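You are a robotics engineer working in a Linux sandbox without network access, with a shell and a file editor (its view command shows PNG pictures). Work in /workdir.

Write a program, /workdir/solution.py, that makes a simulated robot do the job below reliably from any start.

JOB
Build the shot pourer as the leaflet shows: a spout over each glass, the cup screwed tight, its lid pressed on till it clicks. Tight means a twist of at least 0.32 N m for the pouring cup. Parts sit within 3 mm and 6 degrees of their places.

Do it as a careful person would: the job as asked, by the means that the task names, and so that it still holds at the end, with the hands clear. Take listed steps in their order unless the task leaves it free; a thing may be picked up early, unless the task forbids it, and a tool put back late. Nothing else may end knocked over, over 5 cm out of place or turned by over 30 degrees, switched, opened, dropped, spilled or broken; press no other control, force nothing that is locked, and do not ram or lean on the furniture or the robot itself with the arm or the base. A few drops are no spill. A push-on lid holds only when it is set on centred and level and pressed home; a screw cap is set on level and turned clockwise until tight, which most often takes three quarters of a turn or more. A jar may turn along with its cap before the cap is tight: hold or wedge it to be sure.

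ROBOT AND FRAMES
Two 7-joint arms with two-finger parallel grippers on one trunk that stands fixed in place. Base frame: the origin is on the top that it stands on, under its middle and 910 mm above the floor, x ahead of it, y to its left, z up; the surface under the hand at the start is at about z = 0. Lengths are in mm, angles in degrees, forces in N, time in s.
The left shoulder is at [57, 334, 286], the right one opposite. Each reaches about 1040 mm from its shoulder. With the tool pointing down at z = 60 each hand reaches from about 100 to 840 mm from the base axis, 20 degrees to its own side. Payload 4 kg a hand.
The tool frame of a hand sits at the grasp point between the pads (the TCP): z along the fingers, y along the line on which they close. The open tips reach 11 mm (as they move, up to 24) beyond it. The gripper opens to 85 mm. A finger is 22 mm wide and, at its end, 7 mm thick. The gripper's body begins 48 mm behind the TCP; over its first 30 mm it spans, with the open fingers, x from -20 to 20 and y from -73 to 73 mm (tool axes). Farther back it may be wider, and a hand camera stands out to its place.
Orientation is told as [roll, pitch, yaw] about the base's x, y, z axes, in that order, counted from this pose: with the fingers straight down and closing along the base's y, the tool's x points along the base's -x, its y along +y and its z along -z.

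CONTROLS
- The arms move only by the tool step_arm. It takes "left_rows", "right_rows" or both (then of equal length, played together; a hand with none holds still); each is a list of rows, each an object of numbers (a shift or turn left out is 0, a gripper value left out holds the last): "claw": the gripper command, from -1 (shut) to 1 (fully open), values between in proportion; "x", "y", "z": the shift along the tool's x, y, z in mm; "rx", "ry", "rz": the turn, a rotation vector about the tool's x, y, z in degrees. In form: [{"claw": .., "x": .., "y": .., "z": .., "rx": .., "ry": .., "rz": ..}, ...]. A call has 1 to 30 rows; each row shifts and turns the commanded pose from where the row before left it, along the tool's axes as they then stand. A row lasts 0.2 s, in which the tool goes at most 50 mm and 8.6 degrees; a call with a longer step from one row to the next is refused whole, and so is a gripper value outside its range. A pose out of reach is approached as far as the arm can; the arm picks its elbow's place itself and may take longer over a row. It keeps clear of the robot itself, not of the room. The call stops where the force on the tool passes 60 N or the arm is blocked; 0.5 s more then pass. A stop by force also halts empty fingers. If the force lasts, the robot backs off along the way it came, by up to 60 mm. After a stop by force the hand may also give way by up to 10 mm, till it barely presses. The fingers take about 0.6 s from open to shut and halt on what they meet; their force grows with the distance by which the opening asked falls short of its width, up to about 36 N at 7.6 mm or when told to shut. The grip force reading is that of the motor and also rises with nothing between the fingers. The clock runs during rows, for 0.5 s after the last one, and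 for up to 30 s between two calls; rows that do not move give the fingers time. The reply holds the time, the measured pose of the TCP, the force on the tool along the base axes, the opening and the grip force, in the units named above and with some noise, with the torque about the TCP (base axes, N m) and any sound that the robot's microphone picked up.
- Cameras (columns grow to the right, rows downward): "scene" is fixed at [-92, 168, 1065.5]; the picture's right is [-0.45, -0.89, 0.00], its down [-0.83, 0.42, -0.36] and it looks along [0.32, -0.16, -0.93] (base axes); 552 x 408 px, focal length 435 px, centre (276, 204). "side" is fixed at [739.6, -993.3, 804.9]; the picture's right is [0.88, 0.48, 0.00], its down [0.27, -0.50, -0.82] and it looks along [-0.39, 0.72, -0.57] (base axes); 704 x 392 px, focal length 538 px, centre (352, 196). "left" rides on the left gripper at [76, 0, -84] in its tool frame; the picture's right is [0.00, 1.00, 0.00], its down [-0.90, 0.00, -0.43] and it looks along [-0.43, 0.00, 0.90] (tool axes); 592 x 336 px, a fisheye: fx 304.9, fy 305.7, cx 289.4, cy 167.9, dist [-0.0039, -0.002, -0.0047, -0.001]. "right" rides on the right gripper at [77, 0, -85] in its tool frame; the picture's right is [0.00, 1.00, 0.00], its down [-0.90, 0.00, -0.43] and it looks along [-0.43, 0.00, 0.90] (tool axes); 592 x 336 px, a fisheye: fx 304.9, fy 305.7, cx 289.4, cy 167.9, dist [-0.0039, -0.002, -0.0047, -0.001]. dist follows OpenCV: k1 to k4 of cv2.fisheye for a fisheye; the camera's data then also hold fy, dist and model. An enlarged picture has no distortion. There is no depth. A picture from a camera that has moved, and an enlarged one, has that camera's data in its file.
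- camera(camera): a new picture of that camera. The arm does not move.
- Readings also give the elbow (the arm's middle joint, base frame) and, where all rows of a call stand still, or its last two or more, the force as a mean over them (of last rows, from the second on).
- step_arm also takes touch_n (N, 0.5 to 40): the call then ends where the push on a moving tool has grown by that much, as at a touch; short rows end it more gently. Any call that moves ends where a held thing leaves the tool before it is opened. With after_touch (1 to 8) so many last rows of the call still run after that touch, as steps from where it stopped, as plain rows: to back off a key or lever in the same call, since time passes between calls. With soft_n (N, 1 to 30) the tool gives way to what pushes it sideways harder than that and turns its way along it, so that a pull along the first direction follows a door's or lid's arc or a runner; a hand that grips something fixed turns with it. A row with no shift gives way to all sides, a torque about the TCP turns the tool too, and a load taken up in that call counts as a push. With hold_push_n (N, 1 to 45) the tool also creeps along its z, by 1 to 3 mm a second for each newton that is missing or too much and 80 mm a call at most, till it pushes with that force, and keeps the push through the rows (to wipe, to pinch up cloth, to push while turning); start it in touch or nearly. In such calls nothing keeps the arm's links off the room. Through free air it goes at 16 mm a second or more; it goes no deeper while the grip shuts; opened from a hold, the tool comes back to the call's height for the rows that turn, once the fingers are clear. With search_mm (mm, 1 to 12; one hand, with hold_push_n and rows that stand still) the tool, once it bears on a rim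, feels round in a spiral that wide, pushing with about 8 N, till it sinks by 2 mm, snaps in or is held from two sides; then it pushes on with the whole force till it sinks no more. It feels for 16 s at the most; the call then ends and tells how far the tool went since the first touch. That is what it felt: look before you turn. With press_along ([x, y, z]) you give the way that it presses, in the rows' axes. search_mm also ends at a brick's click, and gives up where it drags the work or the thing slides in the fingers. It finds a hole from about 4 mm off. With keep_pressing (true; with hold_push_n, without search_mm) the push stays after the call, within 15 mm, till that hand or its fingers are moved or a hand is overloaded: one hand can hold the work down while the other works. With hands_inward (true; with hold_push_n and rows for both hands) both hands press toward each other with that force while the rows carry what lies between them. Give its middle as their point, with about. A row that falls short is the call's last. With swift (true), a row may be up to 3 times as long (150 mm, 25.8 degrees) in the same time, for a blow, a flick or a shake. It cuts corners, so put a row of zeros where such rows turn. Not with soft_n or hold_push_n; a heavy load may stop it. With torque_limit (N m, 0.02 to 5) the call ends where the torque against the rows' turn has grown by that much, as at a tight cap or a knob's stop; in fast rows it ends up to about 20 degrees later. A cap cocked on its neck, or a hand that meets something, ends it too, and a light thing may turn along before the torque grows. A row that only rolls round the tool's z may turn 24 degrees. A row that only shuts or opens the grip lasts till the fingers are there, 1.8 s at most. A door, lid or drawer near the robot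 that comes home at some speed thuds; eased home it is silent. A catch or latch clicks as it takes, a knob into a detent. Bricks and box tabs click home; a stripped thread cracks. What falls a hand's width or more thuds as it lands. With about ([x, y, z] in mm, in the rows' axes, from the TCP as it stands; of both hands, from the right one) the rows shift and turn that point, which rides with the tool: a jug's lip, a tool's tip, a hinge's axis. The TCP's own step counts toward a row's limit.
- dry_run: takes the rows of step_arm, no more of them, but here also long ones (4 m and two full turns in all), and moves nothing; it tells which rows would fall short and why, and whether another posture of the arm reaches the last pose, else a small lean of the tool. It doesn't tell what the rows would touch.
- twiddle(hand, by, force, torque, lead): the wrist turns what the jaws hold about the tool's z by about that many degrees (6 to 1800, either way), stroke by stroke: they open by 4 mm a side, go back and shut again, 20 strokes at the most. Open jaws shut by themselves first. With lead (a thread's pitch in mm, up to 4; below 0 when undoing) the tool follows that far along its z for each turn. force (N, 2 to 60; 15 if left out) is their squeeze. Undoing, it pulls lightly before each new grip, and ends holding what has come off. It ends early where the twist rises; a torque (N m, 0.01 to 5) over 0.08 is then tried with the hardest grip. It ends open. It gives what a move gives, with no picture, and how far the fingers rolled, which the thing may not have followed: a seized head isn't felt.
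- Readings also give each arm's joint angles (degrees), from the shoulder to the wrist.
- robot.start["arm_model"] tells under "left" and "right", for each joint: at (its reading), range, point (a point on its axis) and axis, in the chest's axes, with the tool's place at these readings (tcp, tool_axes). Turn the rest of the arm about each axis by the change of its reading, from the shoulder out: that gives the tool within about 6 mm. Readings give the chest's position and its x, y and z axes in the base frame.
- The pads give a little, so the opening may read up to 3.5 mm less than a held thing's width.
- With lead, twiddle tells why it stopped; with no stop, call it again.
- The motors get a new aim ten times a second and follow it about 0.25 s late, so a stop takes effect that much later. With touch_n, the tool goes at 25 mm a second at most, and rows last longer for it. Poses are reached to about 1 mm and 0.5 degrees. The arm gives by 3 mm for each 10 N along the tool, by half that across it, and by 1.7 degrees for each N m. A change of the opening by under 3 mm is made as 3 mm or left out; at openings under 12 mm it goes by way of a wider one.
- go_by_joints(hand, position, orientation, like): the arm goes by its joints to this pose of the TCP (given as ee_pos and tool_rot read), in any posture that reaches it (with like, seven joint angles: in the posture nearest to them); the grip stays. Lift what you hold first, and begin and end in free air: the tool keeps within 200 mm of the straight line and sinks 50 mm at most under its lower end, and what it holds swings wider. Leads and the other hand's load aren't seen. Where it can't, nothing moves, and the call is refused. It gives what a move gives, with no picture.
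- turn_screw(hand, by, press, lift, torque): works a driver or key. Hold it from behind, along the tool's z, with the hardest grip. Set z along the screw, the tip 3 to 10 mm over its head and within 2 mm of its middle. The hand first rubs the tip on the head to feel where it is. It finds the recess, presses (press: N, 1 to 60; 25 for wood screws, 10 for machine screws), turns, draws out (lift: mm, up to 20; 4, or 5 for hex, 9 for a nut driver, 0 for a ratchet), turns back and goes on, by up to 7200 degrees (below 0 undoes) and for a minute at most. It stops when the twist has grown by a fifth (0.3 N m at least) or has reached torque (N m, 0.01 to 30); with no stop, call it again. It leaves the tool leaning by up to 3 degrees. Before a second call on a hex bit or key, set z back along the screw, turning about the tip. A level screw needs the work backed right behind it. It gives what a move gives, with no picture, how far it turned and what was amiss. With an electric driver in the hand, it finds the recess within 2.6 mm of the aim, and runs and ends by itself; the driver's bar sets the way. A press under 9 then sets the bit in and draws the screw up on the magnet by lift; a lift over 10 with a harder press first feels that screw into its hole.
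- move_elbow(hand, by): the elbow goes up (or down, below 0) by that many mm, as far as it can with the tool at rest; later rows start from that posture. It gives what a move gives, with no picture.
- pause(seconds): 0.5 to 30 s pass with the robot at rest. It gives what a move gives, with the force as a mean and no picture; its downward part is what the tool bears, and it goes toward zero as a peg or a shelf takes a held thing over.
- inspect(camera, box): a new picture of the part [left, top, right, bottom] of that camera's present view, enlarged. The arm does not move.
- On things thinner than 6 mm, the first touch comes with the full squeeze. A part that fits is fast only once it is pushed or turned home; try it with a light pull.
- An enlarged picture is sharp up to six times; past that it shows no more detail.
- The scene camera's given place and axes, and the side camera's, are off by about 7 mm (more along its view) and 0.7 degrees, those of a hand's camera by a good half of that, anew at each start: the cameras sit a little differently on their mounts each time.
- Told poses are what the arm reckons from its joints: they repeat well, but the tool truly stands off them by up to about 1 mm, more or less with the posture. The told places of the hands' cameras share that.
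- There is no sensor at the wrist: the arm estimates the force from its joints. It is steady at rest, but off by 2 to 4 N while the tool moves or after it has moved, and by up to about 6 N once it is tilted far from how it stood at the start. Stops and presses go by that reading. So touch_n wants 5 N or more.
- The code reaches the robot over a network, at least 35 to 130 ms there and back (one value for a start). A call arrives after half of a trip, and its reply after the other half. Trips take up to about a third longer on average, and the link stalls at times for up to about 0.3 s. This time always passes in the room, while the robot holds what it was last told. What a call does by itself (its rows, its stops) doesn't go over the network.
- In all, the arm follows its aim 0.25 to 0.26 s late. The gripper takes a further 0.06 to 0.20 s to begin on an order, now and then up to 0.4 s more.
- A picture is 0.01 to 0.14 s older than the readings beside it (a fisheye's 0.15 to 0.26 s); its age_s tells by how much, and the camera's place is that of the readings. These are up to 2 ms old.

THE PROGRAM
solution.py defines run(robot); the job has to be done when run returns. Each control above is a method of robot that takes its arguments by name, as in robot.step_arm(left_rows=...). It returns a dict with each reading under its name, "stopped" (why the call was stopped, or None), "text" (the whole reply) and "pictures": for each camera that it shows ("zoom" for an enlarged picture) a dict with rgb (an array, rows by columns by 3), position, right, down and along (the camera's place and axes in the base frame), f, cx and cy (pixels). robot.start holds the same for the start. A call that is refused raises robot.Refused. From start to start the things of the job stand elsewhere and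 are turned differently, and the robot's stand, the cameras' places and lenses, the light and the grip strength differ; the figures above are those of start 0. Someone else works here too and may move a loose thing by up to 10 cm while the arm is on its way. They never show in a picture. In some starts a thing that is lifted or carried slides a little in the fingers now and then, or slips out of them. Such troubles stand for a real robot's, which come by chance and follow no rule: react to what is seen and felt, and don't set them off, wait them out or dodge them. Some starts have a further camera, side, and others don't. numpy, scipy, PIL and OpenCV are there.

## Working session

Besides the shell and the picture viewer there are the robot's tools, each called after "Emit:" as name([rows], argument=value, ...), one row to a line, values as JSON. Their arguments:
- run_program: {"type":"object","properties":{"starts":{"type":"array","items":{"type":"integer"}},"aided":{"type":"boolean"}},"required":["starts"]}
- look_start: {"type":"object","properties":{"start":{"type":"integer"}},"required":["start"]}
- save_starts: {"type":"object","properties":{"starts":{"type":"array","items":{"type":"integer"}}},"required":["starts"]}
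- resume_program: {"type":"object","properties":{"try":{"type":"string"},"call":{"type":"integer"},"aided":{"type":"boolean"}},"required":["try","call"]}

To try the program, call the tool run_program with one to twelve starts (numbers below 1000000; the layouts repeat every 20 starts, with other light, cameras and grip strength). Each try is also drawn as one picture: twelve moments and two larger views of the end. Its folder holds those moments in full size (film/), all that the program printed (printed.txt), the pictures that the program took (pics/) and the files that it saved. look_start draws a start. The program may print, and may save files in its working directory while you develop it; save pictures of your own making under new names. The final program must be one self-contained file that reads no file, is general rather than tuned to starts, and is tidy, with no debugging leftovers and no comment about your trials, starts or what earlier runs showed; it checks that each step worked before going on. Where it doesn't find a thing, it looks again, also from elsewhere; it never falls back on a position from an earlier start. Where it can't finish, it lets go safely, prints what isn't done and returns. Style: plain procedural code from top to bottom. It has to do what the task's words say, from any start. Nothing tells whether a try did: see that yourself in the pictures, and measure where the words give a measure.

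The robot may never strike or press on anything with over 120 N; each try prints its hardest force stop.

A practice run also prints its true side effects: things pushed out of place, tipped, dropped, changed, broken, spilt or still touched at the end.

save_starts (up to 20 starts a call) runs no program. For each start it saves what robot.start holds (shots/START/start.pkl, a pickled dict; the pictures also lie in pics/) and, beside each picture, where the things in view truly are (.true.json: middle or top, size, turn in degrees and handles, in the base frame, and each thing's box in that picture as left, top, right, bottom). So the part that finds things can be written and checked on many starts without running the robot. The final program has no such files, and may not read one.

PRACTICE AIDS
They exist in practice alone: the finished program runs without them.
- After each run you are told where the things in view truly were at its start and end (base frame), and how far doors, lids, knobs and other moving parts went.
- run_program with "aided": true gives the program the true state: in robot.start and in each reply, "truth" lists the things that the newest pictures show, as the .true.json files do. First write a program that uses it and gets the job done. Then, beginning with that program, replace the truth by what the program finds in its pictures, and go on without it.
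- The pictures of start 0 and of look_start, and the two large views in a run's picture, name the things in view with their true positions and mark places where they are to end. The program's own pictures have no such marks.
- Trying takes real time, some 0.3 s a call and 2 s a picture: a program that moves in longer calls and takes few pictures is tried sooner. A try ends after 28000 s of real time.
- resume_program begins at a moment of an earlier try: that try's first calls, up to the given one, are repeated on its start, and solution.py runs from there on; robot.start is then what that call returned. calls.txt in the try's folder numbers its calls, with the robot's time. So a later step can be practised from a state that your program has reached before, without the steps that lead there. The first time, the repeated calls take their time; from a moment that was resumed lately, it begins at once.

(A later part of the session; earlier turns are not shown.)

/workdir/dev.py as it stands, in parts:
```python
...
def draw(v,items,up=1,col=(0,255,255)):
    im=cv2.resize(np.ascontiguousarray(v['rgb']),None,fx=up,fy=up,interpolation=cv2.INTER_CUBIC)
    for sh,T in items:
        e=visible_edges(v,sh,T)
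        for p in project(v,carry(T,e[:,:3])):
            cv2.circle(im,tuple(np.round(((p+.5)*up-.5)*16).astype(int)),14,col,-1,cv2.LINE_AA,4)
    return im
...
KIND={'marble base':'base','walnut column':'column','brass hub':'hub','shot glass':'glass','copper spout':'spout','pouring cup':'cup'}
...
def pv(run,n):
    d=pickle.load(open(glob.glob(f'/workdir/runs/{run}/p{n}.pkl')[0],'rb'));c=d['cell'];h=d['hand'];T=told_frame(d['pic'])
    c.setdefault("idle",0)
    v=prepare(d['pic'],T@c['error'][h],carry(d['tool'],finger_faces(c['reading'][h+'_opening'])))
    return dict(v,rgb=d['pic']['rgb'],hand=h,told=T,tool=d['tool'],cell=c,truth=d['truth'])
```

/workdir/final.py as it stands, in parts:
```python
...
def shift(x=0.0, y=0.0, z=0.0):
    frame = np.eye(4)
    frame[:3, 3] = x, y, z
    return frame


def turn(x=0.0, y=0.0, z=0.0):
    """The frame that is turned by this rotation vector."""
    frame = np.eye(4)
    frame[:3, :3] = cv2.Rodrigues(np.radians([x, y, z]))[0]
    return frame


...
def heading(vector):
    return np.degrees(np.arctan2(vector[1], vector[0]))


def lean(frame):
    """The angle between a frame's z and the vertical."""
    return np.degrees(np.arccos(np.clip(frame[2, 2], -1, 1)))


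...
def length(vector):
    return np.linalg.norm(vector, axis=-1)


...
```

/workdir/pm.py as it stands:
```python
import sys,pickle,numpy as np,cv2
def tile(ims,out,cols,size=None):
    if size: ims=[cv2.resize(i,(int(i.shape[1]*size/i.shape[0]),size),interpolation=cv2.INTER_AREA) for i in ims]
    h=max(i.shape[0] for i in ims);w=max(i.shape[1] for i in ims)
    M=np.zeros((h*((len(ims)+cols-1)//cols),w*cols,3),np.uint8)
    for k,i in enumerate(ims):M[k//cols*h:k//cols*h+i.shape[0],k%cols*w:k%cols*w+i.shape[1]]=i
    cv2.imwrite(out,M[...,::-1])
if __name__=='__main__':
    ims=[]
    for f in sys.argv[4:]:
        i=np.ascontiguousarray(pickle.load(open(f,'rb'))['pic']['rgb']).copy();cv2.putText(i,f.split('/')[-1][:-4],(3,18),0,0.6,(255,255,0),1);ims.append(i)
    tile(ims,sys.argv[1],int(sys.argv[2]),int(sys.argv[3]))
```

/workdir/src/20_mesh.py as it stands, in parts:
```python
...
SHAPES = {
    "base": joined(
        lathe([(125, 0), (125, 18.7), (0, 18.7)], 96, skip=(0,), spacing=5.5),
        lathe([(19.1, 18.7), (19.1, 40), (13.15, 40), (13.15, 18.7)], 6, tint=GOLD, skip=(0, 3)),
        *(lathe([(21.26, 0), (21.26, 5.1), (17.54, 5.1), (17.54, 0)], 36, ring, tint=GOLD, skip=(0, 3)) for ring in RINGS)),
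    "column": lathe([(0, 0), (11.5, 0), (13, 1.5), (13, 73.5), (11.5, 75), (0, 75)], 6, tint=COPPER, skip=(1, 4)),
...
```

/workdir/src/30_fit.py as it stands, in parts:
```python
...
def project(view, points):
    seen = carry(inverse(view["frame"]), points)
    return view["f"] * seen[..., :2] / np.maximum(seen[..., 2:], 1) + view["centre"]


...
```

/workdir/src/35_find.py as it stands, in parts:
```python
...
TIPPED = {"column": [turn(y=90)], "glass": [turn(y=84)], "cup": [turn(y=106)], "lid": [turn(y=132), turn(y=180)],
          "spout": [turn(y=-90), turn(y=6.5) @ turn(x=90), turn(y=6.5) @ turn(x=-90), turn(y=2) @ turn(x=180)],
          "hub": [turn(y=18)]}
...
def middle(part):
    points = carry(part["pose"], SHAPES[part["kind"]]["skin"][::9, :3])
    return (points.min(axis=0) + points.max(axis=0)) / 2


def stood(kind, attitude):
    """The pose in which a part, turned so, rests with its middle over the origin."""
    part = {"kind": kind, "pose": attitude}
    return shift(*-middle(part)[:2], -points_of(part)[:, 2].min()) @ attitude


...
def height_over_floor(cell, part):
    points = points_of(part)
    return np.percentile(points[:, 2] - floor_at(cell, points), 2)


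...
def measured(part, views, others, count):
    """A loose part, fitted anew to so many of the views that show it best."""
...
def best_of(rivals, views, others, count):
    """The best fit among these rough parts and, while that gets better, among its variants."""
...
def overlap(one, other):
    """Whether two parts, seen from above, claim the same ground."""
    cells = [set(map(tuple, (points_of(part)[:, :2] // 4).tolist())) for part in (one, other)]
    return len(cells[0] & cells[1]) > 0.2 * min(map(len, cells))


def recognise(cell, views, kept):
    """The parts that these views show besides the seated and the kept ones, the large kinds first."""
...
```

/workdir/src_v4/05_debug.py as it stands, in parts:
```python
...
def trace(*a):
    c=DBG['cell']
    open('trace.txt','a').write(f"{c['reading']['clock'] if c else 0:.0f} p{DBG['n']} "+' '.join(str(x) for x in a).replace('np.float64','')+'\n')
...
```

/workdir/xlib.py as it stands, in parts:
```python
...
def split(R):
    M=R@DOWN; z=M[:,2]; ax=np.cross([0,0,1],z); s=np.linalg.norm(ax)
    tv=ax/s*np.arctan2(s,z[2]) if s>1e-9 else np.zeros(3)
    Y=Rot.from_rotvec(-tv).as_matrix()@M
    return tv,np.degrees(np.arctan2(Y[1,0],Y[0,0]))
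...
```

```bash
cd /workdir && cat src/70_work.py
```

```text
# ---------------------------------------------------------------- picking and putting down

# Angles and distances by which a held part may have slipped, the likeliest first.
SLIPS = [((0, -3, 3, -8, 8), (0, 4, 9)), ((0,), (-12, -6, 13, 17, 21, 25)), (either_way(18, 30, 45, 60, 75), (0, 8, 15))]


def close_in(cell, plan):
    """Looks closely at a plan's part from two places, ending just short of it; gives the plan as it then stands."""
    views = []
    for _ in range(7):
        if plan is None:
            return None
        part, hand, grip = plan
        pose, place = part["pose"] @ grip["frame"], middle(part)
        cell["trying"] = (hand, pose)
        if len(views) > 1 and views[-1]["hand"] == hand and np.less(gap(cell["aim"][hand], pose @ shift(z=-50)), (20, 12)).all():
            return plan
        if views:
            travel(cell, hand, pose @ shift(z=-50), pose @ shift(z=-65))
            views.append(look(cell, hand, np.vstack([points_of(part), around(place, 35)])))
            others = [other for other in cell["built"] + cell["loose"] if other is not part]
            both = best_of([part], views[-2:], others, 2)
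            alone = best_of([part, both], views[-1:], others, 1)
            trace(' close',alone.get('dbg'),both.get('dbg'),error(cell,alone),error(cell,both))
            if min(alone["score"], both["score"]) > max(MATCH, 0.75 * max(alone["score"], both["score"])):
                part.update(both)
            else:
                views = []
        else:
            travel(cell, hand, *(pose @ shift(x=x, z=-back) for x, back in ((-70, 140), (0, 140), (0, 90), (0, 50))))
            views = [look(cell, hand, around(place, 150))]
            look_over(cell, views[0])
            near = [other for other in cell["loose"] if other["kind"] == part["kind"] and length(middle(other) - place) < 130]
            if not near:
                raise RuntimeError("it is no longer where it was")
            part = min(near, key=lambda other: length(middle(other) - place))
            trace(' high',part.get('dbg'),error(cell,part))
        plan = best_plan(cell, [part])
        if plan is None and len(views) == 1 and np.less(gap(part["pose"] @ grip["frame"], pose), (15, 20)).all():
            plan = part, hand, grip  # one view is too rough to give up on
    raise RuntimeError("it looks different each time")


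def pick_up(cell, part, hand, grip):
    """Grips a loose part and lifts it."""
    pose = part["pose"] @ grip["frame"]
    way = line(cell["aim"][hand], pose @ shift(z=-35)) + line(pose @ shift(z=-35), pose, 10)
    if not in_reach(cell, hand, way):
        raise RuntimeError("it is out of reach")
    set_fingers(cell, hand, grip["open"])
    if not follow(cell, hand, way, touch_n=10):
        trace(' touch',np.round(gap(tool(cell,hand),pose),1),cell['reading'][hand+'_contact_force'])
        if gap(tool(cell, hand), pose)[0] > 4:
            raise RuntimeError("the fingers met something on their way")
        follow(cell, hand, [cell["aim"][hand] @ shift(z=-2)])
    width = set_fingers(cell, hand, 0)
    trace(' grip',width,np.round(gap(tool(cell,hand),pose),1))
    if abs(width + 1 - grip["width"]) > 5:
        set_fingers(cell, hand, grip["open"])
        raise RuntimeError("the fingers did not close on it")
    cell["loose"] = [other for other in cell["loose"] if other is not part]
    cell["held"] = {"kind": part["kind"], "hand": hand, "grip": grip, "pose": inverse(grip["frame"])}
    cell["trying"] = None
    go(cell, hand, line(cell["aim"][hand], raised(cell["aim"][hand], 50), 15))
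    look_at_held(cell)


def drag_free(cell):
    """Drags a spout out of its corner, once a second look has shown no way to grip it."""
    spouts = [part for part in cell["loose"] if part["kind"] == due(cell) == "spout" and cell["idle"] > 1]
    options = [option for spout in spouts for option in drag_options(cell, spout)]
    if not options:
        raise RuntimeError("no hand can get hold of it")
    chance = np.random.default_rng(cell["idle"])
    _, hand, start, end = min(options, key=lambda option: option[0] - chance.uniform(0, 5 * cell["idle"]))
    trace('drag',hand,start[:3,3].round(),end[:3,3].round(),len(options))
    set_fingers(cell, hand, 0)
    travel(cell, hand, raised(start, 40))
    follow(cell, hand, line(cell["aim"][hand], raised(start, -5), 4), touch_n=6)
    state(cell,hand,start,'touch')
    aim = cell["aim"][hand]
    if abs(aim[2, 3] - start[2, 3]) < 6:
        follow(cell, hand, line(aim, at_height(end, aim[2, 3]), 5), hold_push_n=6)
    state(cell,hand,end,'dragged')
    aim = cell["aim"][hand] = tool(cell, hand)
    go(cell, hand, line(aim, raised(aim, 50), 20))


def look_at_held(cell, strict=True):
    """Measures how the held part lies in the fingers; it may have slid or swung in them."""
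    held = cell["held"]
    hand, pivot = held["hand"], shift(z=tip(held["grip"]["width"]) - 10)
    view = look(cell, hand, carry(tool(cell, hand), points_of(held)))
    pivot, last = view["tool"] @ pivot, view["tool"] @ held["pose"]
    fits = []
    for swings, slides in SLIPS:
        for swing in swings:
            for slide in slides:
                start = raised(pivot @ turn(y=swing) @ inverse(pivot) @ last, -slide)
                pose, score = fit(SHAPES[held["kind"]], start, [view], (2, 0.7, 2, 1.5, 4, 4), 3.0, pivot=pivot)
                fits.append((score - 0.002 * sum(gap(pose, last)), pose))
        score, pose = max(fits, key=lambda result: result[0])
        if score > 0.68:
            break
    trace(' held',round(score,2),(change:=inverse(pivot)@pose@inverse(last)@pivot)[:3,3].round(1),turn_of(change).round(1),error(cell,dict(held,pose=pose)))
    if score > 0.35:
        held["pose"] = inverse(view["tool"]) @ pose
    elif strict:
        raise RuntimeError("what the hand holds can't be made out")


def in_hand(cell):
    """The held part, with its pose in the room."""
    return dict(cell["held"], pose=tool(cell, cell["held"]["hand"]) @ cell["held"]["pose"])


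def held_grip(cell):
    """The grip as it is now."""
    return dict(cell["held"]["grip"], frame=inverse(cell["held"]["pose"]))


def let_go(cell):
    held = cell["held"]
    set_fingers(cell, held["hand"], held["grip"]["open"])
    cell["held"] = None
    aim = cell["aim"][held["hand"]]
    go(cell, held["hand"], line(aim, aim @ shift(z=-50), 20))


def set_aside(cell):
    """Puts the held part down on a free spot of the board, upright if that can be done."""
    held, maps = cell["held"], height_maps(cell)
    kind, hand, grip = held["kind"], held["hand"], held_grip(cell)
    options = [pose for _, pose in rest_options(cell, hand, kind, grip, maps, free_rests(cell, hand, kind, maps), 4)[:10]]
    options += [shift(*spot) @ turn(z=yaw) @ stood(kind, in_hand(cell)["pose"])
                for spot in free_spots(cell, hand, maps) for yaw in (0, 60, -60)]
    rest = options[travel(cell, hand, *(raised(pose @ grip["frame"], 35) for pose in options))]
    look_at_held(cell, strict=False)
    goal = rest @ inverse(held["pose"])
    follow(cell, hand, line(cell["aim"][hand], raised(goal, 12), 15) + line(raised(goal, 12), raised(goal, -8), 3), touch_n=7)
    trace(' aside',rest[:3,3].round(),int(lean(rest)),'tool',int(lean(goal@DOWN)),(tool(cell,hand)[2,3]-goal[2,3]).round(1),bool(cell['reading']['stopped']))
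    if 1 < lean(rest) < 45:
        rest = shift(*rest[:2, 3], cell["desk"][2, 3]) @ turn(z=heading(rest[:3, 0]))
    cell["loose"].append({"kind": kind, "pose": rest, "score": 1})
    let_go(cell)


# ---------------------------------------------------------------- seating

TWIST, THREAD, HUB_PLAY, HARDEST_PUSH = 0.5, 2.0, 6.0, 50.0


def carrier_pose(cell, hand, part):
    """Looks at what carries a part, which may stand in the way; gives the carrier's pose."""
    carrier = built(cell, SEATS[part["kind"]][0])[0]
    return refit(cell, carrier, [look(cell, hand, points_of(carrier))], [part])


def misfit(pose, home):
    """How far a part is from its seat: sideways and upward in mm, and in degrees of tilt."""
    off = inverse(home) @ pose
    return length(off[:2, 3]), off[2, 3], lean(off)


def sits_in(part, home):
    """Whether a part that is let go sits in a seat. Spouts rock on their pegs till the cup holds them down."""
    return np.less(misfit(part["pose"], home), (4, 6, 14) if part["kind"] == "spout" else (3, 3, 5)).all()


def line_up(cell, hand, goal):
    """Comes down on a pose till the hand stands on it closely; always from above, as friction then acts alike."""
    go(cell, hand, line(cell["aim"][hand], raised(goal, 12), 20), rest=0)
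    for _ in range(5):
        aim = goal @ inverse(tool(cell, hand)) @ cell["aim"][hand]
        go(cell, hand, line(cell["aim"][hand], raised(aim, 6), 20) + [raised(aim, 3), aim], rest=0)
        miss = (in_hand(cell)["pose"] - goal @ cell["held"]["pose"])[:3, 3]
        if length(miss[:2]) < 0.35 and abs(miss[2]) < 1.3:
            break
    trace('  line',_,miss.round(2))


def hook_on(cell, hand, home, attempt):
    """Gets a spout's hole over its peg: tilted, it is slid against the peg corner to corner, and then set upright."""
    frame = inverse(cell["held"]["pose"])
    dip, push = ((3.2, 1.8), (2.6, 2.8), (2.0, 1.8), (3.6, 3.2), (2.4, 1.0), (4.0, 2.4))[attempt]
    ways = []
    for side in sorted((1, -1), key=lambda side: strain(cell, hand, over_peg(home, side) @ frame)):
        way = line(cell["aim"][hand], over_peg(home, side, 9, -5) @ frame)
        way += [over_peg(home, side, *stop) @ frame for stop in ((9, -1), (9, dip), (6, dip), (3.5, dip))]
        if in_reach(cell, hand, way):
            ways.append((side, way))
    if not ways:
        raise RuntimeError("the arm can't tilt it over its peg")
    side, way = ways[attempt % len(ways)]
    go(cell, hand, way, rest=0)
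    cell["aim"][hand] = tool(cell, hand)
    stops = [(apart, dip) for apart in (2, 0.8, -0.5, -push, -push)]
    stops += [(np.interp(tilt, (0, 5, 21), (0.2, 0.8 - push, -push)), dip + 1 - tilt / 21, tilt) for tilt in range(21, -1, -3)]
    go(cell, hand, [over_peg(home, side, *stop) @ frame for stop in stops], rest=0)
    trace('  hook',side,dip,len(ways),cell['reading'][hand+'_contact_force'])


def lower(cell, hand, goal, force):
    """Lowers the held part to a little under its goal, or till it meets this force; gives how far it stays over."""
    aim = cell["aim"][hand]
    follow(cell, hand, line(aim, at_height(aim, goal[2, 3] - 0.3 * force), 3), touch_n=force)
    state(cell,hand,goal,f'lower{force}')
    return tool(cell, hand)[2, 3] - goal[2, 3]


def clicked(cell):
    return "snap" in cell["heard"] or "click" in cell["heard"]


def press_home(cell, hand):
    """Presses the lid down, a little harder each time, till it clicks or the push is as hard as is safe; eases off again."""
    before, cell["heard"] = cell["heard"], ""
    for _ in range(25):
        force = cell["reading"][hand + "_contact_force"][2]
        if clicked(cell) or force > HARDEST_PUSH:
            break
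        note(cell, cell["robot"].step_arm(**{hand + "_rows": [{"z": 1.5}, {}]}))
        state(cell,hand,built(cell,'cup')[0]['pose']@shift(z=88)@inverse(cell['held']['pose']),'press')
    note(cell, cell["robot"].step_arm(**{hand + "_rows": [{"z": -0.3 * max(force - 4, 0)}, {}]}))
    cell["aim"][hand] = tool(cell, hand)
    cell["heard"] += before


def insert(cell, place):
    """Brings the held part into a seat on its carrier; if it sticks, lifts it, looks again and feels for the seat."""
    held = cell["held"]
    kind, hand = held["kind"], held["hand"]
    depth, allowed = SEATS[kind][2:]
    hover = cell["aim"][hand]
    for attempt in range(6):
        look_at_held(cell)
        home = carrier_pose(cell, hand, in_hand(cell)) @ place
        goal = home @ inverse(held["pose"])
        if kind == "spout":
            hook_on(cell, hand, home, attempt)
        else:
            line_up(cell, hand, raised(goal, depth + 3.5))
        short = lower(cell, hand, goal, 6)
        if kind in ("column", "hub") and 2 < short < depth - 2:
            short = lower(cell, hand, goal, 16)
        for side in SIX if kind == "cup" else ():
            if short > allowed + 1:
                offset = carry(side @ turn(z=30 * attempt), ((1.8, 1.5, 3.0)[attempt % 3], 0, 0))
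                line_up(cell, hand, shift(*offset) @ raised(goal, depth + 3.5))
                short = lower(cell, hand, goal, 6)
        if kind not in ("spout", "cup") and short > allowed and attempt:
            follow(cell, hand, [cell["aim"][hand]], hold_push_n=8, search_mm=2.5)
            state(cell,hand,goal,'search')
            follow(cell, hand, [raised(cell["aim"][hand], 3.5)], rest=2)
            lower(cell, hand, goal, 10)
        look_at_held(cell)
        aside, above, tilt = misfit(in_hand(cell)["pose"], home)
        trace(' in',kind,attempt,np.round((aside,above,tilt),1),hand)
        entered = aside < (2.5 if kind == "glass" else 6) and above < allowed and tilt < 9
        if kind == "lid" and (entered or clicked(cell)):
            press_home(cell, hand)
            entered = clicked(cell)
        if entered:
            return
        above = raised(goal, depth + 22)
        go(cell, hand, line(cell["aim"][hand], above, 10) + line(above, hover))
    raise RuntimeError("it won't go into its seat")


def screw_tight(cell, hand):
    """Turns the cup till the twist is there twice running, then turns the hub back to the middle of its play."""
    rolled, stops = 0.0, 0
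    for _ in range(8):
        reply = note(cell, cell["robot"].twiddle(hand=hand, by=60 if stops else 600, force=30, torque=TWIST, lead=THREAD))
        cell["aim"][hand] = tool(cell, hand)
        state(cell,hand,in_hand(cell)['pose'],'twiddle')
        rolled += reply["fingers rolled"]
        stops = stops + 1 if "torque" in (reply["stopped"] or "") else 0
        if stops == 2 or rolled > 2400:
            break
    if stops < 2 or rolled < 450:
        note(cell, cell["robot"].twiddle(hand=hand, by=-min(rolled + 180, 1800), force=30, lead=-THREAD))
        set_fingers(cell, hand, 0)
        raise RuntimeError("the thread doesn't take")
    set_fingers(cell, hand, 0)
    follow(cell, hand, [cell["aim"][hand] @ turn(z=-HUB_PLAY * share) for share in (0.5, 1)])


def centre_hub(cell, hand):
    """Turns the hub by the cup till it stands in line with the base, with each spout right over its glass."""
    base, hub = cell["built"][0], built(cell, "hub")[0]
    for _ in range(3):
        views = [look(cell, hand, points_of(base))]
        off = -heading(refit(cell, base, views)[:3, 0])
        off = wrap(off + heading(refit(cell, hub, views)[:3, 0]), 60)
        trace(' centre',round(off,1))
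        if abs(off) < 1.5:
            return
        over, opening = cell["aim"][hand], cell["reading"][hand + "_opening"]
        go(cell, hand, line(over, over @ shift(z=50), 10), touch_n=10)
        set_fingers(cell, hand, 0)
        follow(cell, hand, [cell["aim"][hand] @ turn(z=off * share) for share in (0.5, 1)], rest=2)
        set_fingers(cell, hand, opening)
        go(cell, hand, line(cell["aim"][hand], over, 20))


def check_seated(cell, hand, part, place):
    """Looks how a part sits once it is let go; tells whether it is in its place."""
    kind, others = part["kind"], [other for other in cell["built"] if other is not part]
    home = carrier_pose(cell, hand, part) @ place
    view = look(cell, hand, carry(home, SHAPES[kind]["skin"][:, :3]))
    starts = [home] + [raised(home @ side, 3) @ turn(y=10) @ inverse(side) for side in SIX]
    fits = [fit(SHAPES[kind], start, [view], (2, 2, 2, 3, 3, 3), 3.0, faces_of(others)) for start in starts]
    part["pose"], part["score"] = max(fits, key=lambda result: result[1] + 0.05 * (result is fits[0]))
    trace(' SEATED',kind,round(part['score'],2),np.round(misfit(part["pose"], home),1),error(cell,part))
    return part["score"] > (0.3 if kind == "cup" else 0.4) and sits_in(part, home)


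def seat_held(cell, options):
    """Sets the held part on one of these seats, makes it fast and checks it; a part that sits badly stays a loose one."""
    held = cell["held"]
    kind, hand = held["kind"], held["hand"]
    carrier, back = built(cell, SEATS[kind][0])[0], {"hub": 55, "cup": 60, "lid": 30, "column": 10}.get(kind, 0)
    hovers = [raised(carrier["pose"] @ pose @ inverse(held["pose"]), SEATS[kind][2] + 22) @ shift(-back) for pose in options]
    place = options[travel(cell, hand, *hovers)]
    cell["heard"] = ""
    insert(cell, place)
    if kind == "cup":
        screw_tight(cell, hand)
    part, fast = {"kind": kind, "pose": carrier["pose"] @ place, "score": 1}, kind in ("cup", "lid")
    cell["built" if fast else "loose"].append(part)
    let_go(cell)
    if kind == "cup":
        centre_hub(cell, hand)
    if not check_seated(cell, hand, part, place):
        raise RuntimeError("it doesn't look as if it sat in its place")
    if not fast:
        cell["built"].append(cell["loose"].pop())
```

```bash
cd /workdir && cat src/90_run.py src/05_debug.py src/10_geom.py sm.py strip.py
```

```text
# ---------------------------------------------------------------- the job

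ROUNDS = 120
PATIENCE = 30  # rounds in which nothing gets seated; one that goes wrong counts twice


def free_hands(cell):
    """Lifts the hands clear of whatever they are at, and puts down what is still held."""
    note(cell, cell["robot"].pause(seconds=1.0))
    if cell["held"] and cell["reading"][cell["held"]["hand"] + "_opening"] < 8:
        cell["held"] = None
    for hand in SIDE:
        aim = cell["aim"][hand] = tool(cell, hand)
        if aim[2, 3] < 250:
            follow(cell, hand, line(aim, raised(aim, 50), 15), rest=2)
    if cell["held"]:
        look_at_held(cell, strict=False)
        set_aside(cell)


def take_stock(cell):
    """Finds out afresh where everything is."""
    cell["failed"] += [cell["trying"]] if cell["trying"] else []
    cell["trying"] = None
    free_hands(cell)
    if not cell["built"]:
        calibrate(cell)
    survey(cell)
    pegs = [hub["pose"] @ peg for hub in built(cell, "hub") for peg in PEGS]
    seated = [part["kind"] == "spout" and any(sits_in(part, peg) for peg in pegs) for part in cell["loose"]]
    cell["built"] += [part for part, sits in zip(cell["loose"], seated) if sits]
    cell["loose"] = [part for part, sits in zip(cell["loose"], seated) if not sits]


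def work_on(cell):
    """Takes the next part, and seats it or puts it where it can be gripped better."""
    plan = next_plan(cell)
    if plan is None:
        drag_free(cell)
        take_stock(cell)
    plan = close_in(cell, plan)
    if plan:
        pick_up(cell, *plan)
        options = seat_options(cell, plan[1], plan[0]["kind"], held_grip(cell), height_maps(cell))
        if options:
            seat_held(cell, [pose for _, pose in options[:8]])
        else:
            set_aside(cell)


def new_cell(robot):
    """All that the program knows of the robot and the table."""
    start = robot.start
    cell = {"robot": robot, "reading": start, "heard": "", "built": [], "loose": [], "held": None, "surveys": 0, "idle": 0,
            "trying": None, "failed": [], "desk": shift(440, 0, BOARD[2]), "error": {hand: np.eye(4) for hand in SIDE}}
    cell["shoulder"] = {hand: np.add(start["arm_model"][hand]["point"][1], start["chest position"]) for hand in SIDE}
    cell["aim"] = {hand: tool(cell, hand) for hand in SIDE}
    cell["mount"] = {hand: inverse(tool(cell, hand)) @ told_frame(start["pictures"][hand]) for hand in SIDE}
    cell["lens"] = {hand: dict(start["pictures"][hand], rgb=None, rows=len(start["pictures"][hand]["rgb"])) for hand in SIDE}
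    return cell


def assemble(cell):
    """Works round by round. It takes stock after any trouble, and before the cup locks the spouts in."""
    sure = False
    for _ in range(ROUNDS):
        kind, seated = due(cell), len(cell["built"])
        if kind is None or cell["idle"] > PATIENCE:
            return
        try:
            if not sure:
                take_stock(cell)
                kind = due(cell)
            work_on(cell)
            sure = (kind, due(cell)) != ("spout", "cup")
        except Exception as trouble:
            print(f"Trouble with the {kind}: {trouble}")
            trace('MISHAP',kind,trouble,'' if isinstance(trouble,RuntimeError) else __import__('traceback').format_exc())
            sure = False
        cell["idle"] = 0 if len(cell["built"]) > seated else cell["idle"] + (1 if sure else 2)


def clear_away(cell):
    """Puts down what is still held, and parks the hands."""
    for _ in range(3):
        try:
            free_hands(cell)
            for hand in SIDE:
                park(cell, hand)
            return
        except Exception as trouble:
            print(f"Trouble in clearing the hands: {trouble}")


def run(robot):
    cell = new_cell(robot)
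    assemble(cell)
    clear_away(cell)
    lacking = {kind: count - len(built(cell, kind)) for kind, count in COUNTS.items()}
    if due(cell):
        print("Not done. Still to be seated:", ", ".join(f"{count} x {kind}" for kind, count in lacking.items() if count))
    else:
        print("The shot pourer is built.")
import pickle,time
import numpy as np
np.set_printoptions(suppress=True,linewidth=250)
KIND={'marble base':'base','walnut column':'column','brass hub':'hub','shot glass':'glass','copper spout':'spout','pouring cup':'cup'}
DBG={'n':0,'truth':[],'cell':None}
def trace(*a):
    c=DBG['cell']
    open('trace.txt','a').write(f"{c['reading']['clock'] if c else 0:.0f} p{DBG['n']} "+' '.join(str(x) for x in a).replace('np.float64','')+'\n')
def keep(cell,hand,picture,pose,reply):
    DBG['cell']=cell;DBG['n']+=1;DBG['truth']=reply.get('truth',[])
    pickle.dump(dict(pic=picture,hand=hand,tool=pose,truth=DBG['truth'],cell={k:v for k,v in cell.items() if k!='robot'}),open(f"p{DBG['n']}.pkl",'wb'))
def error(cell,part):
    if 'kind' not in part:return ''
    p=SHAPES[part['kind']]['skin'][:,:3];m=carry(part['pose'],(p.min(0)+p.max(0))/2)
    c=[t for t in DBG['truth'] if KIND.get(t['name'])==part['kind']]
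    if not c:return f"{m.round()} t{lean(part['pose']):.0f}"
    t=min(c,key=lambda t:length(m-t['centre']))
    return f"e{(m-t['centre']).round(1)} t{lean(part['pose']):.0f}/{t['tilt']}"
def state(cell,hand,goal,name):
    r=cell['reading'];trace('  '+name,(tool(cell,hand)[:3,3]-goal[:3,3]).round(1),r[hand+'_contact_force'],r[hand+'_ft_torque'],r[hand+'_opening'],(r['stopped'] or '').split(': ',1)[-1].replace('the force on the tool changed by as much as was asked','TOUCH').split(';')[0],{k:v for k,v in r.items() if not k.startswith(('left','right','chest','stopped')) and k not in('truth','pictures','text','stopped','clock')} or '')
    open('texts.txt','a').write(f"== {name} {r['clock']}\n"+r['text']+'\n')
"""Builds the shot pourer in the leaflet's order: column, hub, six glasses, six spouts, cup, lid.

The parts are found and measured by fitting their shapes to pictures from the hands' cameras. Each is gripped,
measured in the fingers, seated and looked at again. One that lies badly is first set down in a better way.
All that is known of the robot and the table is kept in one dict, the cell.
"""
import functools

import cv2
import numpy as np
from scipy.optimize import least_squares
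from scipy.spatial.transform import Rotation


# ---------------------------------------------------------------- frames (4 x 4, mm, degrees)

def shift(x=0.0, y=0.0, z=0.0):
    frame = np.eye(4)
    frame[:3, 3] = x, y, z
    return frame


def turn(x=0.0, y=0.0, z=0.0):
    """The frame that is turned by this rotation vector."""
    frame = np.eye(4)
    frame[:3, :3] = cv2.Rodrigues(np.radians([x, y, z]))[0]
    return frame


def nudge(six):
    return shift(*six[:3]) @ turn(*six[3:])


def inverse(frame):
    return np.linalg.inv(frame)


def carry(frame, points):
    return np.asarray(points, float) @ frame[:3, :3].T + frame[:3, 3]


def turn_of(frame):
    return Rotation.from_matrix(frame[:3, :3]).as_rotvec(degrees=True)


def heading(vector):
    return np.degrees(np.arctan2(vector[1], vector[0]))


def lean(frame):
    """The angle between a frame's z and the vertical."""
    return np.degrees(np.arccos(np.clip(frame[2, 2], -1, 1)))


def wrap(angle, period=360):
    return (angle + period / 2) % period - period / 2


def length(vector):
    return np.linalg.norm(vector, axis=-1)


def unit(vector):
    return vector / (length(vector)[..., None] + 1e-12)


def gap(one, other):
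    """How far two frames are apart, in mm and in degrees."""
    between = inverse(one) @ other
    return length(between[:3, 3]), length(turn_of(between))


import sys,glob,re,itertools
for d in sorted(glob.glob(f'runs/{sys.argv[1]}_start*'),key=lambda d:int(d.split('start')[1])):
    L=open(d+'/trace.txt').read().split('\n');out=[]
    for l in L:
        w=l.split()
        if len(w)<3:continue
        if w[2]=='MISHAP':
            m=' '.join(w[3:]);m='slip' if 'left the tool' in m else m.replace('hand did not get where it was sent','stop').replace('; the commanded pose is now the measured one','')[:110]
            out.append((f"![{m}]",w[1]))
        elif w[2]=='in' and w[4]!='0':out.append((f"{w[3][:2]}#",w[1]))
        elif w[2]=='SEATED':
            v=[float(x) for x in re.findall(r'-?[\d.]+',l.split('[')[1].split(']')[0])]
            bad=float(w[4])<0.55 or v[0]>2 or abs(v[1])>2.6 or v[2]>(6.5 if w[3]=='spout' else 3)
            out.append((w[3][:2].upper()+(f"({w[1]} {w[4]} {v})" if bad else ''),''))
        elif w[2]=='aside':out.append(('aside',w[1]))
        elif w[2] in('STRUCK','touch'):out.append((w[2],w[1]))
        elif w[2]=='centre' and abs(float(w[3]))>=1.5:out.append(('centre'+w[3],''))
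        elif w[2]=='HEARD':out.append(('<'+' '.join(w[3:])[:20]+'>',''))
    o=[]
    for k,g in itertools.groupby(out,key=lambda x:x[0]):
        g=list(g);o.append(k+g[0][1]+(f"x{len(g)}" if len(g)>1 else ''))
    print(d[5:],L[-2].split()[0]+'s',' '.join(o)[:900])
import glob,re
s=''.join(open(f).read() for f in sorted(glob.glob('/workdir/src/[1-9]*.py')))
L=[l for l in s.split('\n') if not re.match(r'\s*(trace\(|keep\(|state\(|if reply.get\("heard"\):trace)',l)]
s='\n'.join(L).replace(',dbg=(round(score,2),round(float(tint),2))','')
s=re.sub(r'\n+(# -{20})',r'\n\n\n\1',s).rstrip()+'\n'
s=re.sub(r'(# -{20}.*\n)\n(def |@)',r'\1\n\n\2',s)
assert not re.search(r'trace|dbg|DBG|pickle|__import__|open\(|truth',s)
open('/workdir/final.py','w').write(s)
for i,l in enumerate(s.split('\n')):
    if len(l)>130:print(i+1,len(l),l)
```

```bash
cd /workdir && cp -r src src_v5 && cat > h7.py <<'E'
from dev import *
import re,multiprocessing as mp
def err(p,T):
    T=[t for t in T if KIND.get(t['name'])==p['kind']]
    if not T:return (p['kind'][:2],round(float(p['score']),2))
    t=min(T,key=lambda t:length(middle(p)-t['centre']))
    return (p['kind'][:2],round(float(p['score']),2),int(length(middle(p)-t['centre'])),int(lean(p['pose'])),t['tilt'])
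def job(a):
    run,n=a
    v=pv(run,n);c=v['cell']
    if not c['trying']:return ''
    part=min(c['loose'],key=lambda p:length(middle(p)-c['trying'][1][:3,3]))
    others=[o for o in c['built']+c['loose'] if o is not part]
    b=best_of([part],[v],others,1)
    t0=time.time()
    new=recognise(c,[v],[p for p in c['loose'] if p is not part])
    return f"{run} p{n} was {err(b,v['truth'])} new {[(err(p,v['truth']),overlap(p,b)) for p in new]} {time.time()-t0:.0f}s"
if __name__=='__main__':
    J=[]
    for d in sorted(glob.glob('runs/02[2-5]_start*')):
        kind=None
        for l in open(d+'/trace.txt'):
            w=l.split()
            if len(w)>3 and w[2]=='plan':kind=w[3]
            if len(w)>3 and w[2]=='high' and kind=='spout' and '103' not in d:
                sc=[float(x) for x in re.findall(r'[\d.]+',l.split(w[2])[1].split('e[')[0])]
                if len(sc)>1 and (sc[0]*sc[1])**.5<.74:J.append((d[5:],int(w[1][1:])))
    print(len(J))
    for r in mp.Pool(2).imap(job,J):print(r,flush=True)
E
time python h7.py
```

```text
57
022_start44 p128 was ('sp', 0.71, 6, 8, 11) new [(('sp', 0.69, 35, 87, 11), True), (('li', 0.5), False)] 2s
022_start44 p136 was ('sp', 0.52, 5, 92, 90) new [(('sp', 0.46, 3, 90, 90), True)] 3s
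022_start63 p139 was ('sp', 0.73, 3, 0, 0) new [(('sp', 0.76, 10, 0, 0), True)] 2s
022_start63 p151 was ('sp', 0.82, 4, 90, 90) new [(('sp', 0.77, 5, 89, 90), True)] 3s
022_start63 p153 was ('sp', 0.79, 4, 90, 90) new [(('sp', 0.58, 3, 10, 90), True), (('sp', 0.43, 229, 89, 4), False)] 7s
022_start63 p155 was ('sp', 0.8, 4, 90, 90) new [(('sp', 0.74, 5, 89, 90), True)] 3s
022_start63 p157 was ('sp', 0.8, 4, 90, 90) new [(('sp', 0.58, 2, 10, 90), True), (('sp', 0.42, 245, 20, 4), False)] 6s
022_start63 p166 was ('sp', 0.8, 4, 88, 90) new [(('sp', 0.65, 14, 90, 90), True)] 2s
022_start63 p176 was ('sp', 0.77, 6, 90, 90) new [(('sp', 0.55, 19, 90, 90), True), (('sp', 0.42, 356, 9, 4), False)] 4s
022_start63 p180 was ('sp', 0.83, 5, 90, 90) new [(('sp', 0.7, 9, 90, 90), True)] 3s
022_start63 p182 was ('sp', 0.8, 4, 89, 90) new [(('sp', 0.73, 5, 89, 90), True)] 3s
022_start63 p191 was ('sp', 0.76, 4, 90, 90) new [(('sp', 0.69, 11, 90, 90), True)] 2s
022_start63 p201 was ('sp', 0.79, 4, 88, 90) new [(('sp', 0.61, 14, 90, 90), True)] 2s
022_start63 p211 was ('sp', 0.78, 5, 90, 90) new [(('sp', 0.57, 16, 90, 90), True), (('sp', 0.44, 265, 21, 90), False)] 4s
022_start63 p215 was ('sp', 0.81, 4, 89, 90) new [(('sp', 0.62, 14, 90, 90), True)] 2s
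022_start63 p217 was ('sp', 0.64, 14, 89, 90) new [(('sp', 0.74, 5, 89, 90), True)] 3s
022_start63 p226 was ('sp', 0.75, 4, 91, 90) new [(('sp', 0.76, 6, 90, 90), True)] 2s
022_start63 p236 was ('sp', 0.78, 4, 88, 90) new [(('sp', 0.64, 13, 90, 90), True)] 2s
022_start63 p238 was ('sp', 0.79, 4, 88, 90) new [(('sp', 0.64, 13, 90, 90), True)] 2s
022_start67 p128 was ('sp', 0.49, 38, 91, 11) new [(('sp', 0.84, 4, 7, 11), True)] 5s
022_start67 p130 was ('sp', 0.46, 37, 87, 11) new [(('sp', 0.84, 4, 7, 11), True)] 4s
022_start67 p132 was ('sp', 0.5, 38, 79, 11) new [(('sp', 0.8, 4, 10, 11), True)] 5s
022_start67 p150 was ('sp', 0.7, 4, 88, 90) new [(('sp', 0.7, 3, 89, 90), True)] 6s
022_start67 p179 was ('sp', 0.79, 4, 91, 90) new [(('sp', 0.8, 5, 89, 90), True)] 3s
022_start67 p181 was ('sp', 0.79, 8, 89, 90) new [(('sp', 0.8, 5, 90, 90), True)] 3s
022_start67 p183 was ('sp', 0.76, 2, 90, 90) new [(('sp', 0.79, 2, 87, 90), True)] 2s
022_start67 p185 was ('sp', 0.77, 2, 90, 90) new [(('sp', 0.78, 2, 87, 90), True)] 2s
022_start67 p210 was ('sp', 0.77, 4, 91, 90) new [(('sp', 0.8, 5, 88, 90), True)] 2s
022_start67 p212 was ('sp', 0.79, 4, 91, 90) new [(('sp', 0.79, 5, 91, 90), True)] 2s
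022_start67 p238 was ('sp', 0.77, 4, 91, 90) new [(('sp', 0.79, 5, 89, 90), True)] 3s
022_start67 p243 was ('sp', 0.78, 2, 91, 90) new [(('sp', 0.8, 3, 88, 90), True)] 2s
022_start67 p261 was ('sp', 0.63, 4, 0, 90) new [(('sp', 0.63, 4, 0, 90), True)] 2s
022_start70 p167 was ('sp', 0.71, 6, 9, 11) new [(('sp', 0.74, 4, 11, 11), True)] 1s
022_start74 p137 was ('sp', 0.42, 33, 79, 11) new [(('sp', 0.89, 5, 9, 11), True)] 2s
022_start74 p140 was ('sp', 0.49, 37, 87, 11) new [(('sp', 0.82, 7, 11, 11), True)] 5s
022_start75 p157 was ('sp', 0.76, 4, 89, 90) new [(('sp', 0.75, 4, 89, 90), True)] 1s
022_start77 p140 was ('sp', 0.68, 3, 90, 90) new [(('sp', 0.68, 2, 91, 90), True)] 1s
023_start81 p97 was ('sp', 0.66, 5, 11, 11) new [(('sp', 0.58, 35, 89, 11), True)] 2s
023_start82 p83 was ('sp', 0.7, 4, 10, 9) new [(('sp', 0.72, 8, 8, 9), True)] 1s
023_start87 p140 was ('sp', 0.71, 4, 87, 90) new [(('sp', 0.72, 4, 88, 90), True)] 2s
023_start93 p107 was ('sp', 0.71, 2, 10, 10) new [(('sp', 0.7, 2, 10, 10), True)] 2s
023_start98 p136 was ('sp', 0.73, 6, 10, 11) new [(('sp', 0.65, 36, 91, 11), True)] 1s
025_start104 p125 was ('sp', 0.68, 6, 89, 90) new [(('sp', 0.69, 4, 86, 90), True)] 1s
025_start107 p124 was ('sp', 0.67, 34, 77, 11) new [(('sp', 0.76, 3, 9, 11), True)] 1s
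025_start107 p127 was ('sp', 0.49, 36, 76, 11) new [(('sp', 0.78, 3, 9, 11), True)] 2s
025_start107 p145 was ('sp', 0.6, 2, 0, 90) new [(('sp', 0.61, 2, 8, 90), True)] 4s
025_start107 p158 was ('sp', 0.72, 5, 87, 90) new [(('sp', 0.71, 11, 88, 90), True)] 3s
025_start108 p111 was ('sp', 0.7, 4, 10, 11) new [(('sp', 0.7, 4, 9, 11), True)] 1s
025_start110 p122 was ('sp', 0.59, 2, 10, 11) new [(('sp', 0.68, 10, 30, 11), True)] 2s
025_start110 p150 was ('sp', 0.55, 30, 81, 0) new [(('sp', 0.79, 1, 0, 0), True)] 2s
025_start112 p104 was ('sp', 0.61, 4, 9, 11) new [(('sp', 0.61, 4, 9, 11), True)] 2s
025_start114 p129 was ('sp', 0.55, 36, 90, 11) new [(('sp', 0.86, 5, 10, 11), True), (('sp', 0.43, 284, 88, 4), False)] 9s
025_start114 p134 was ('sp', 0.49, 32, 11, 90) new [(('sp', 0.86, 16, 92, 90), True)] 1s
025_start116 p120 was ('sp', 0.74, 2, 0, 0) new [(('sp', 0.78, 2, 3, 0), True)] 1s
025_start117 p97 was ('sp', 0.64, 3, 11, 11) new [(('sp', 0.65, 33, 90, 11), True)] 1s
025_start117 p137 was ('sp', 0.68, 1, 92, 90) new [(('sp', 0.73, 7, 91, 90), True)] 1s
025_start119 p118 was ('sp', 0.73, 3, 10, 19) new [(('sp', 0.69, 2, 9, 19), True)] 2s
real	1m28.205s
user	2m51.198s
sys	0m0.871s
```

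```bash
cd /workdir && cat > h8.py <<'E'
from dev import *
from PIL import Image
ims=[]
for run,n in (('025_start107',145),('025_start107',146),('022_start67',261),('022_start67',262)):
    v=pv(run,n);c=v['cell']
    part=min(c['loose'],key=lambda p:length(middle(p)-c['trying'][1][:3,3]))
    others=[o for o in c['built']+c['loose'] if o is not part]
    t=min([t for t in v['truth'] if t['name']=='copper spout'],key=lambda t:length(middle(part)-t['centre']))
    print(run,n,t['centre'],t.get('turn'),t['tilt'],middle(part),lean(part['pose']),heading(part['pose'][:3,0]))
    R=[]
    for att in [np.eye(4)]+TIPPED['spout']:
        for dy in (-10,0,10):
            pose=shift(*t['centre'][:2],9)@turn(z=heading(part['pose'][:3,0])+dy)@stood('spout',att)
            m=measured({'kind':'spout','pose':pose},[v],others,1);R.append(m)
    R.sort(key=lambda m:-m['score'])
    for m in R[:6]:print('  ',round(m['score'],2),m['dbg'],(middle(m)-t['centre']).round(1),int(lean(m['pose'])),m['pose'][2,:3].round(2),round(height_over_floor(c,m),1))
    b=best_of([part],[v],others,1)
    px=project(v,middle(part)[None])[0].astype(int);s=int(70*v['f']/length(middle(part)-v['frame'][:3,3]))
    for m in (None,b,[m for m in R if lean(m['pose'])>60][0]):
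        im=draw(v,[(SHAPES['spout'],m['pose'])] if m else [],2)
        im=im[max(0,2*(px[1]-s)):2*(px[1]+s),max(0,2*(px[0]-s)):2*(px[0]+s)]
        ims.append(cv2.resize(im,(330,330)))
Image.fromarray(np.vstack([np.hstack(ims[i:i+3]) for i in range(0,len(ims),3)])).save('v/a.png')
E
python h8.py
```

```text
025_start107 145 [145.0, -281.0, 7.0] None 90 [ 147.44 -279.69   14.47] 11.267334158856112 98.48859602628886
   0.47 (np.float64(0.32), 0.7) [ 6.   1.9 11.3] 0 [-0.  0.  1.] 8.1
   0.45 (0.31, 0.7) [3.3 0.5 7.9] 90 [-0.24 -0.97 -0.01] 2.4
   0.38 (np.float64(0.28), 0.51) [ 1.1  1.6 12.1] 0 [-0. -0.  1.] 8.9
   0.37 (0.25, 0.59) [1.2 1.4 9.9] 90 [-0.16 -0.99 -0.02] 6.7
   0.36 (np.float64(0.21), 0.63) [ 2.8  2.3 12.2] 0 [-0.  0.  1.] 9.0
   0.33 (0.21, 0.56) [ 0.2 -1.  10.1] 90 [-0.18  0.98 -0.  ] 5.7
025_start107 146 [145.0, -281.0, 7.0] None 90 [ 146.53 -281.11   10.19] 1.63782182658682e-05 94.45941277345031
   0.65 (0.56, 0.8) [4.8 0.6 6.7] 91 [-0.2  -0.98 -0.03] 1.7
   0.5 (np.float64(0.36), 0.69) [10.9  4.2 11.4] 0 [-0.  0.  1.] -0.0
   0.33 (0.26, 0.43) [ 0.5 -0.6 11.4] 90 [-0.09  1.   -0.  ] 9.0
   0.33 (0.25, 0.45) [1.8 0.3 8.8] 90 [-0.22 -0.98 -0.  ] 4.0
   0.28 (0.29, 0.29) [-1.7  0.7 12.5] 89 [-0.13  0.99  0.01] 9.9
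   0.27 (0.26, 0.31) [-2.   1.2 11.1] 90 [-0.02  1.   -0.01] 9.1
022_start67 261 [145.0, -281.0, 7.0] None 90 [ 147.73 -279.43   10.55] 1.0697753125226707e-05 96.85900908681562
   0.62 (np.float64(0.45), 0.87) [ 7.2  3.8 11.4] 0 [-0.  0.  1.] 7.8
   0.62 (np.float64(0.45), 0.86) [ 7.1  3.7 11.3] 0 [-0.  0.  1.] 7.7
   0.56 (0.37, 0.89) [5.5 1.5 7.8] 92 [-0.22 -0.98 -0.04] 2.7
   0.46 (0.34, 0.65) [ 0.9 -0.  10.6] 90 [-0.14  0.99 -0.01] 7.5
   0.44 (0.28, 0.74) [4.3 0.8 9.9] 91 [-0.11 -0.99 -0.03] 7.2
   0.38 (0.29, 0.54) [-0.4  0.6 10.8] 90 [-0.13  0.99 -0.01] 7.7Traceback (most recent call last):
  File "/workdir/h8.py", line 5, in <module>
    v=pv(run,n);c=v['cell']
  File "/workdir/dev.py", line 66, in pv
    d=pickle.load(open(glob.glob(f'/workdir/runs/{run}/p{n}.pkl')[0],'rb'));c=d['cell'];h=d['hand'];T=told_frame(d['pic'])
                       ~~~~~~~~~~~~~~~~~~~~~~~~~~~~~~~~~~~~~~~~~~^^^
IndexError: list index out of range
```

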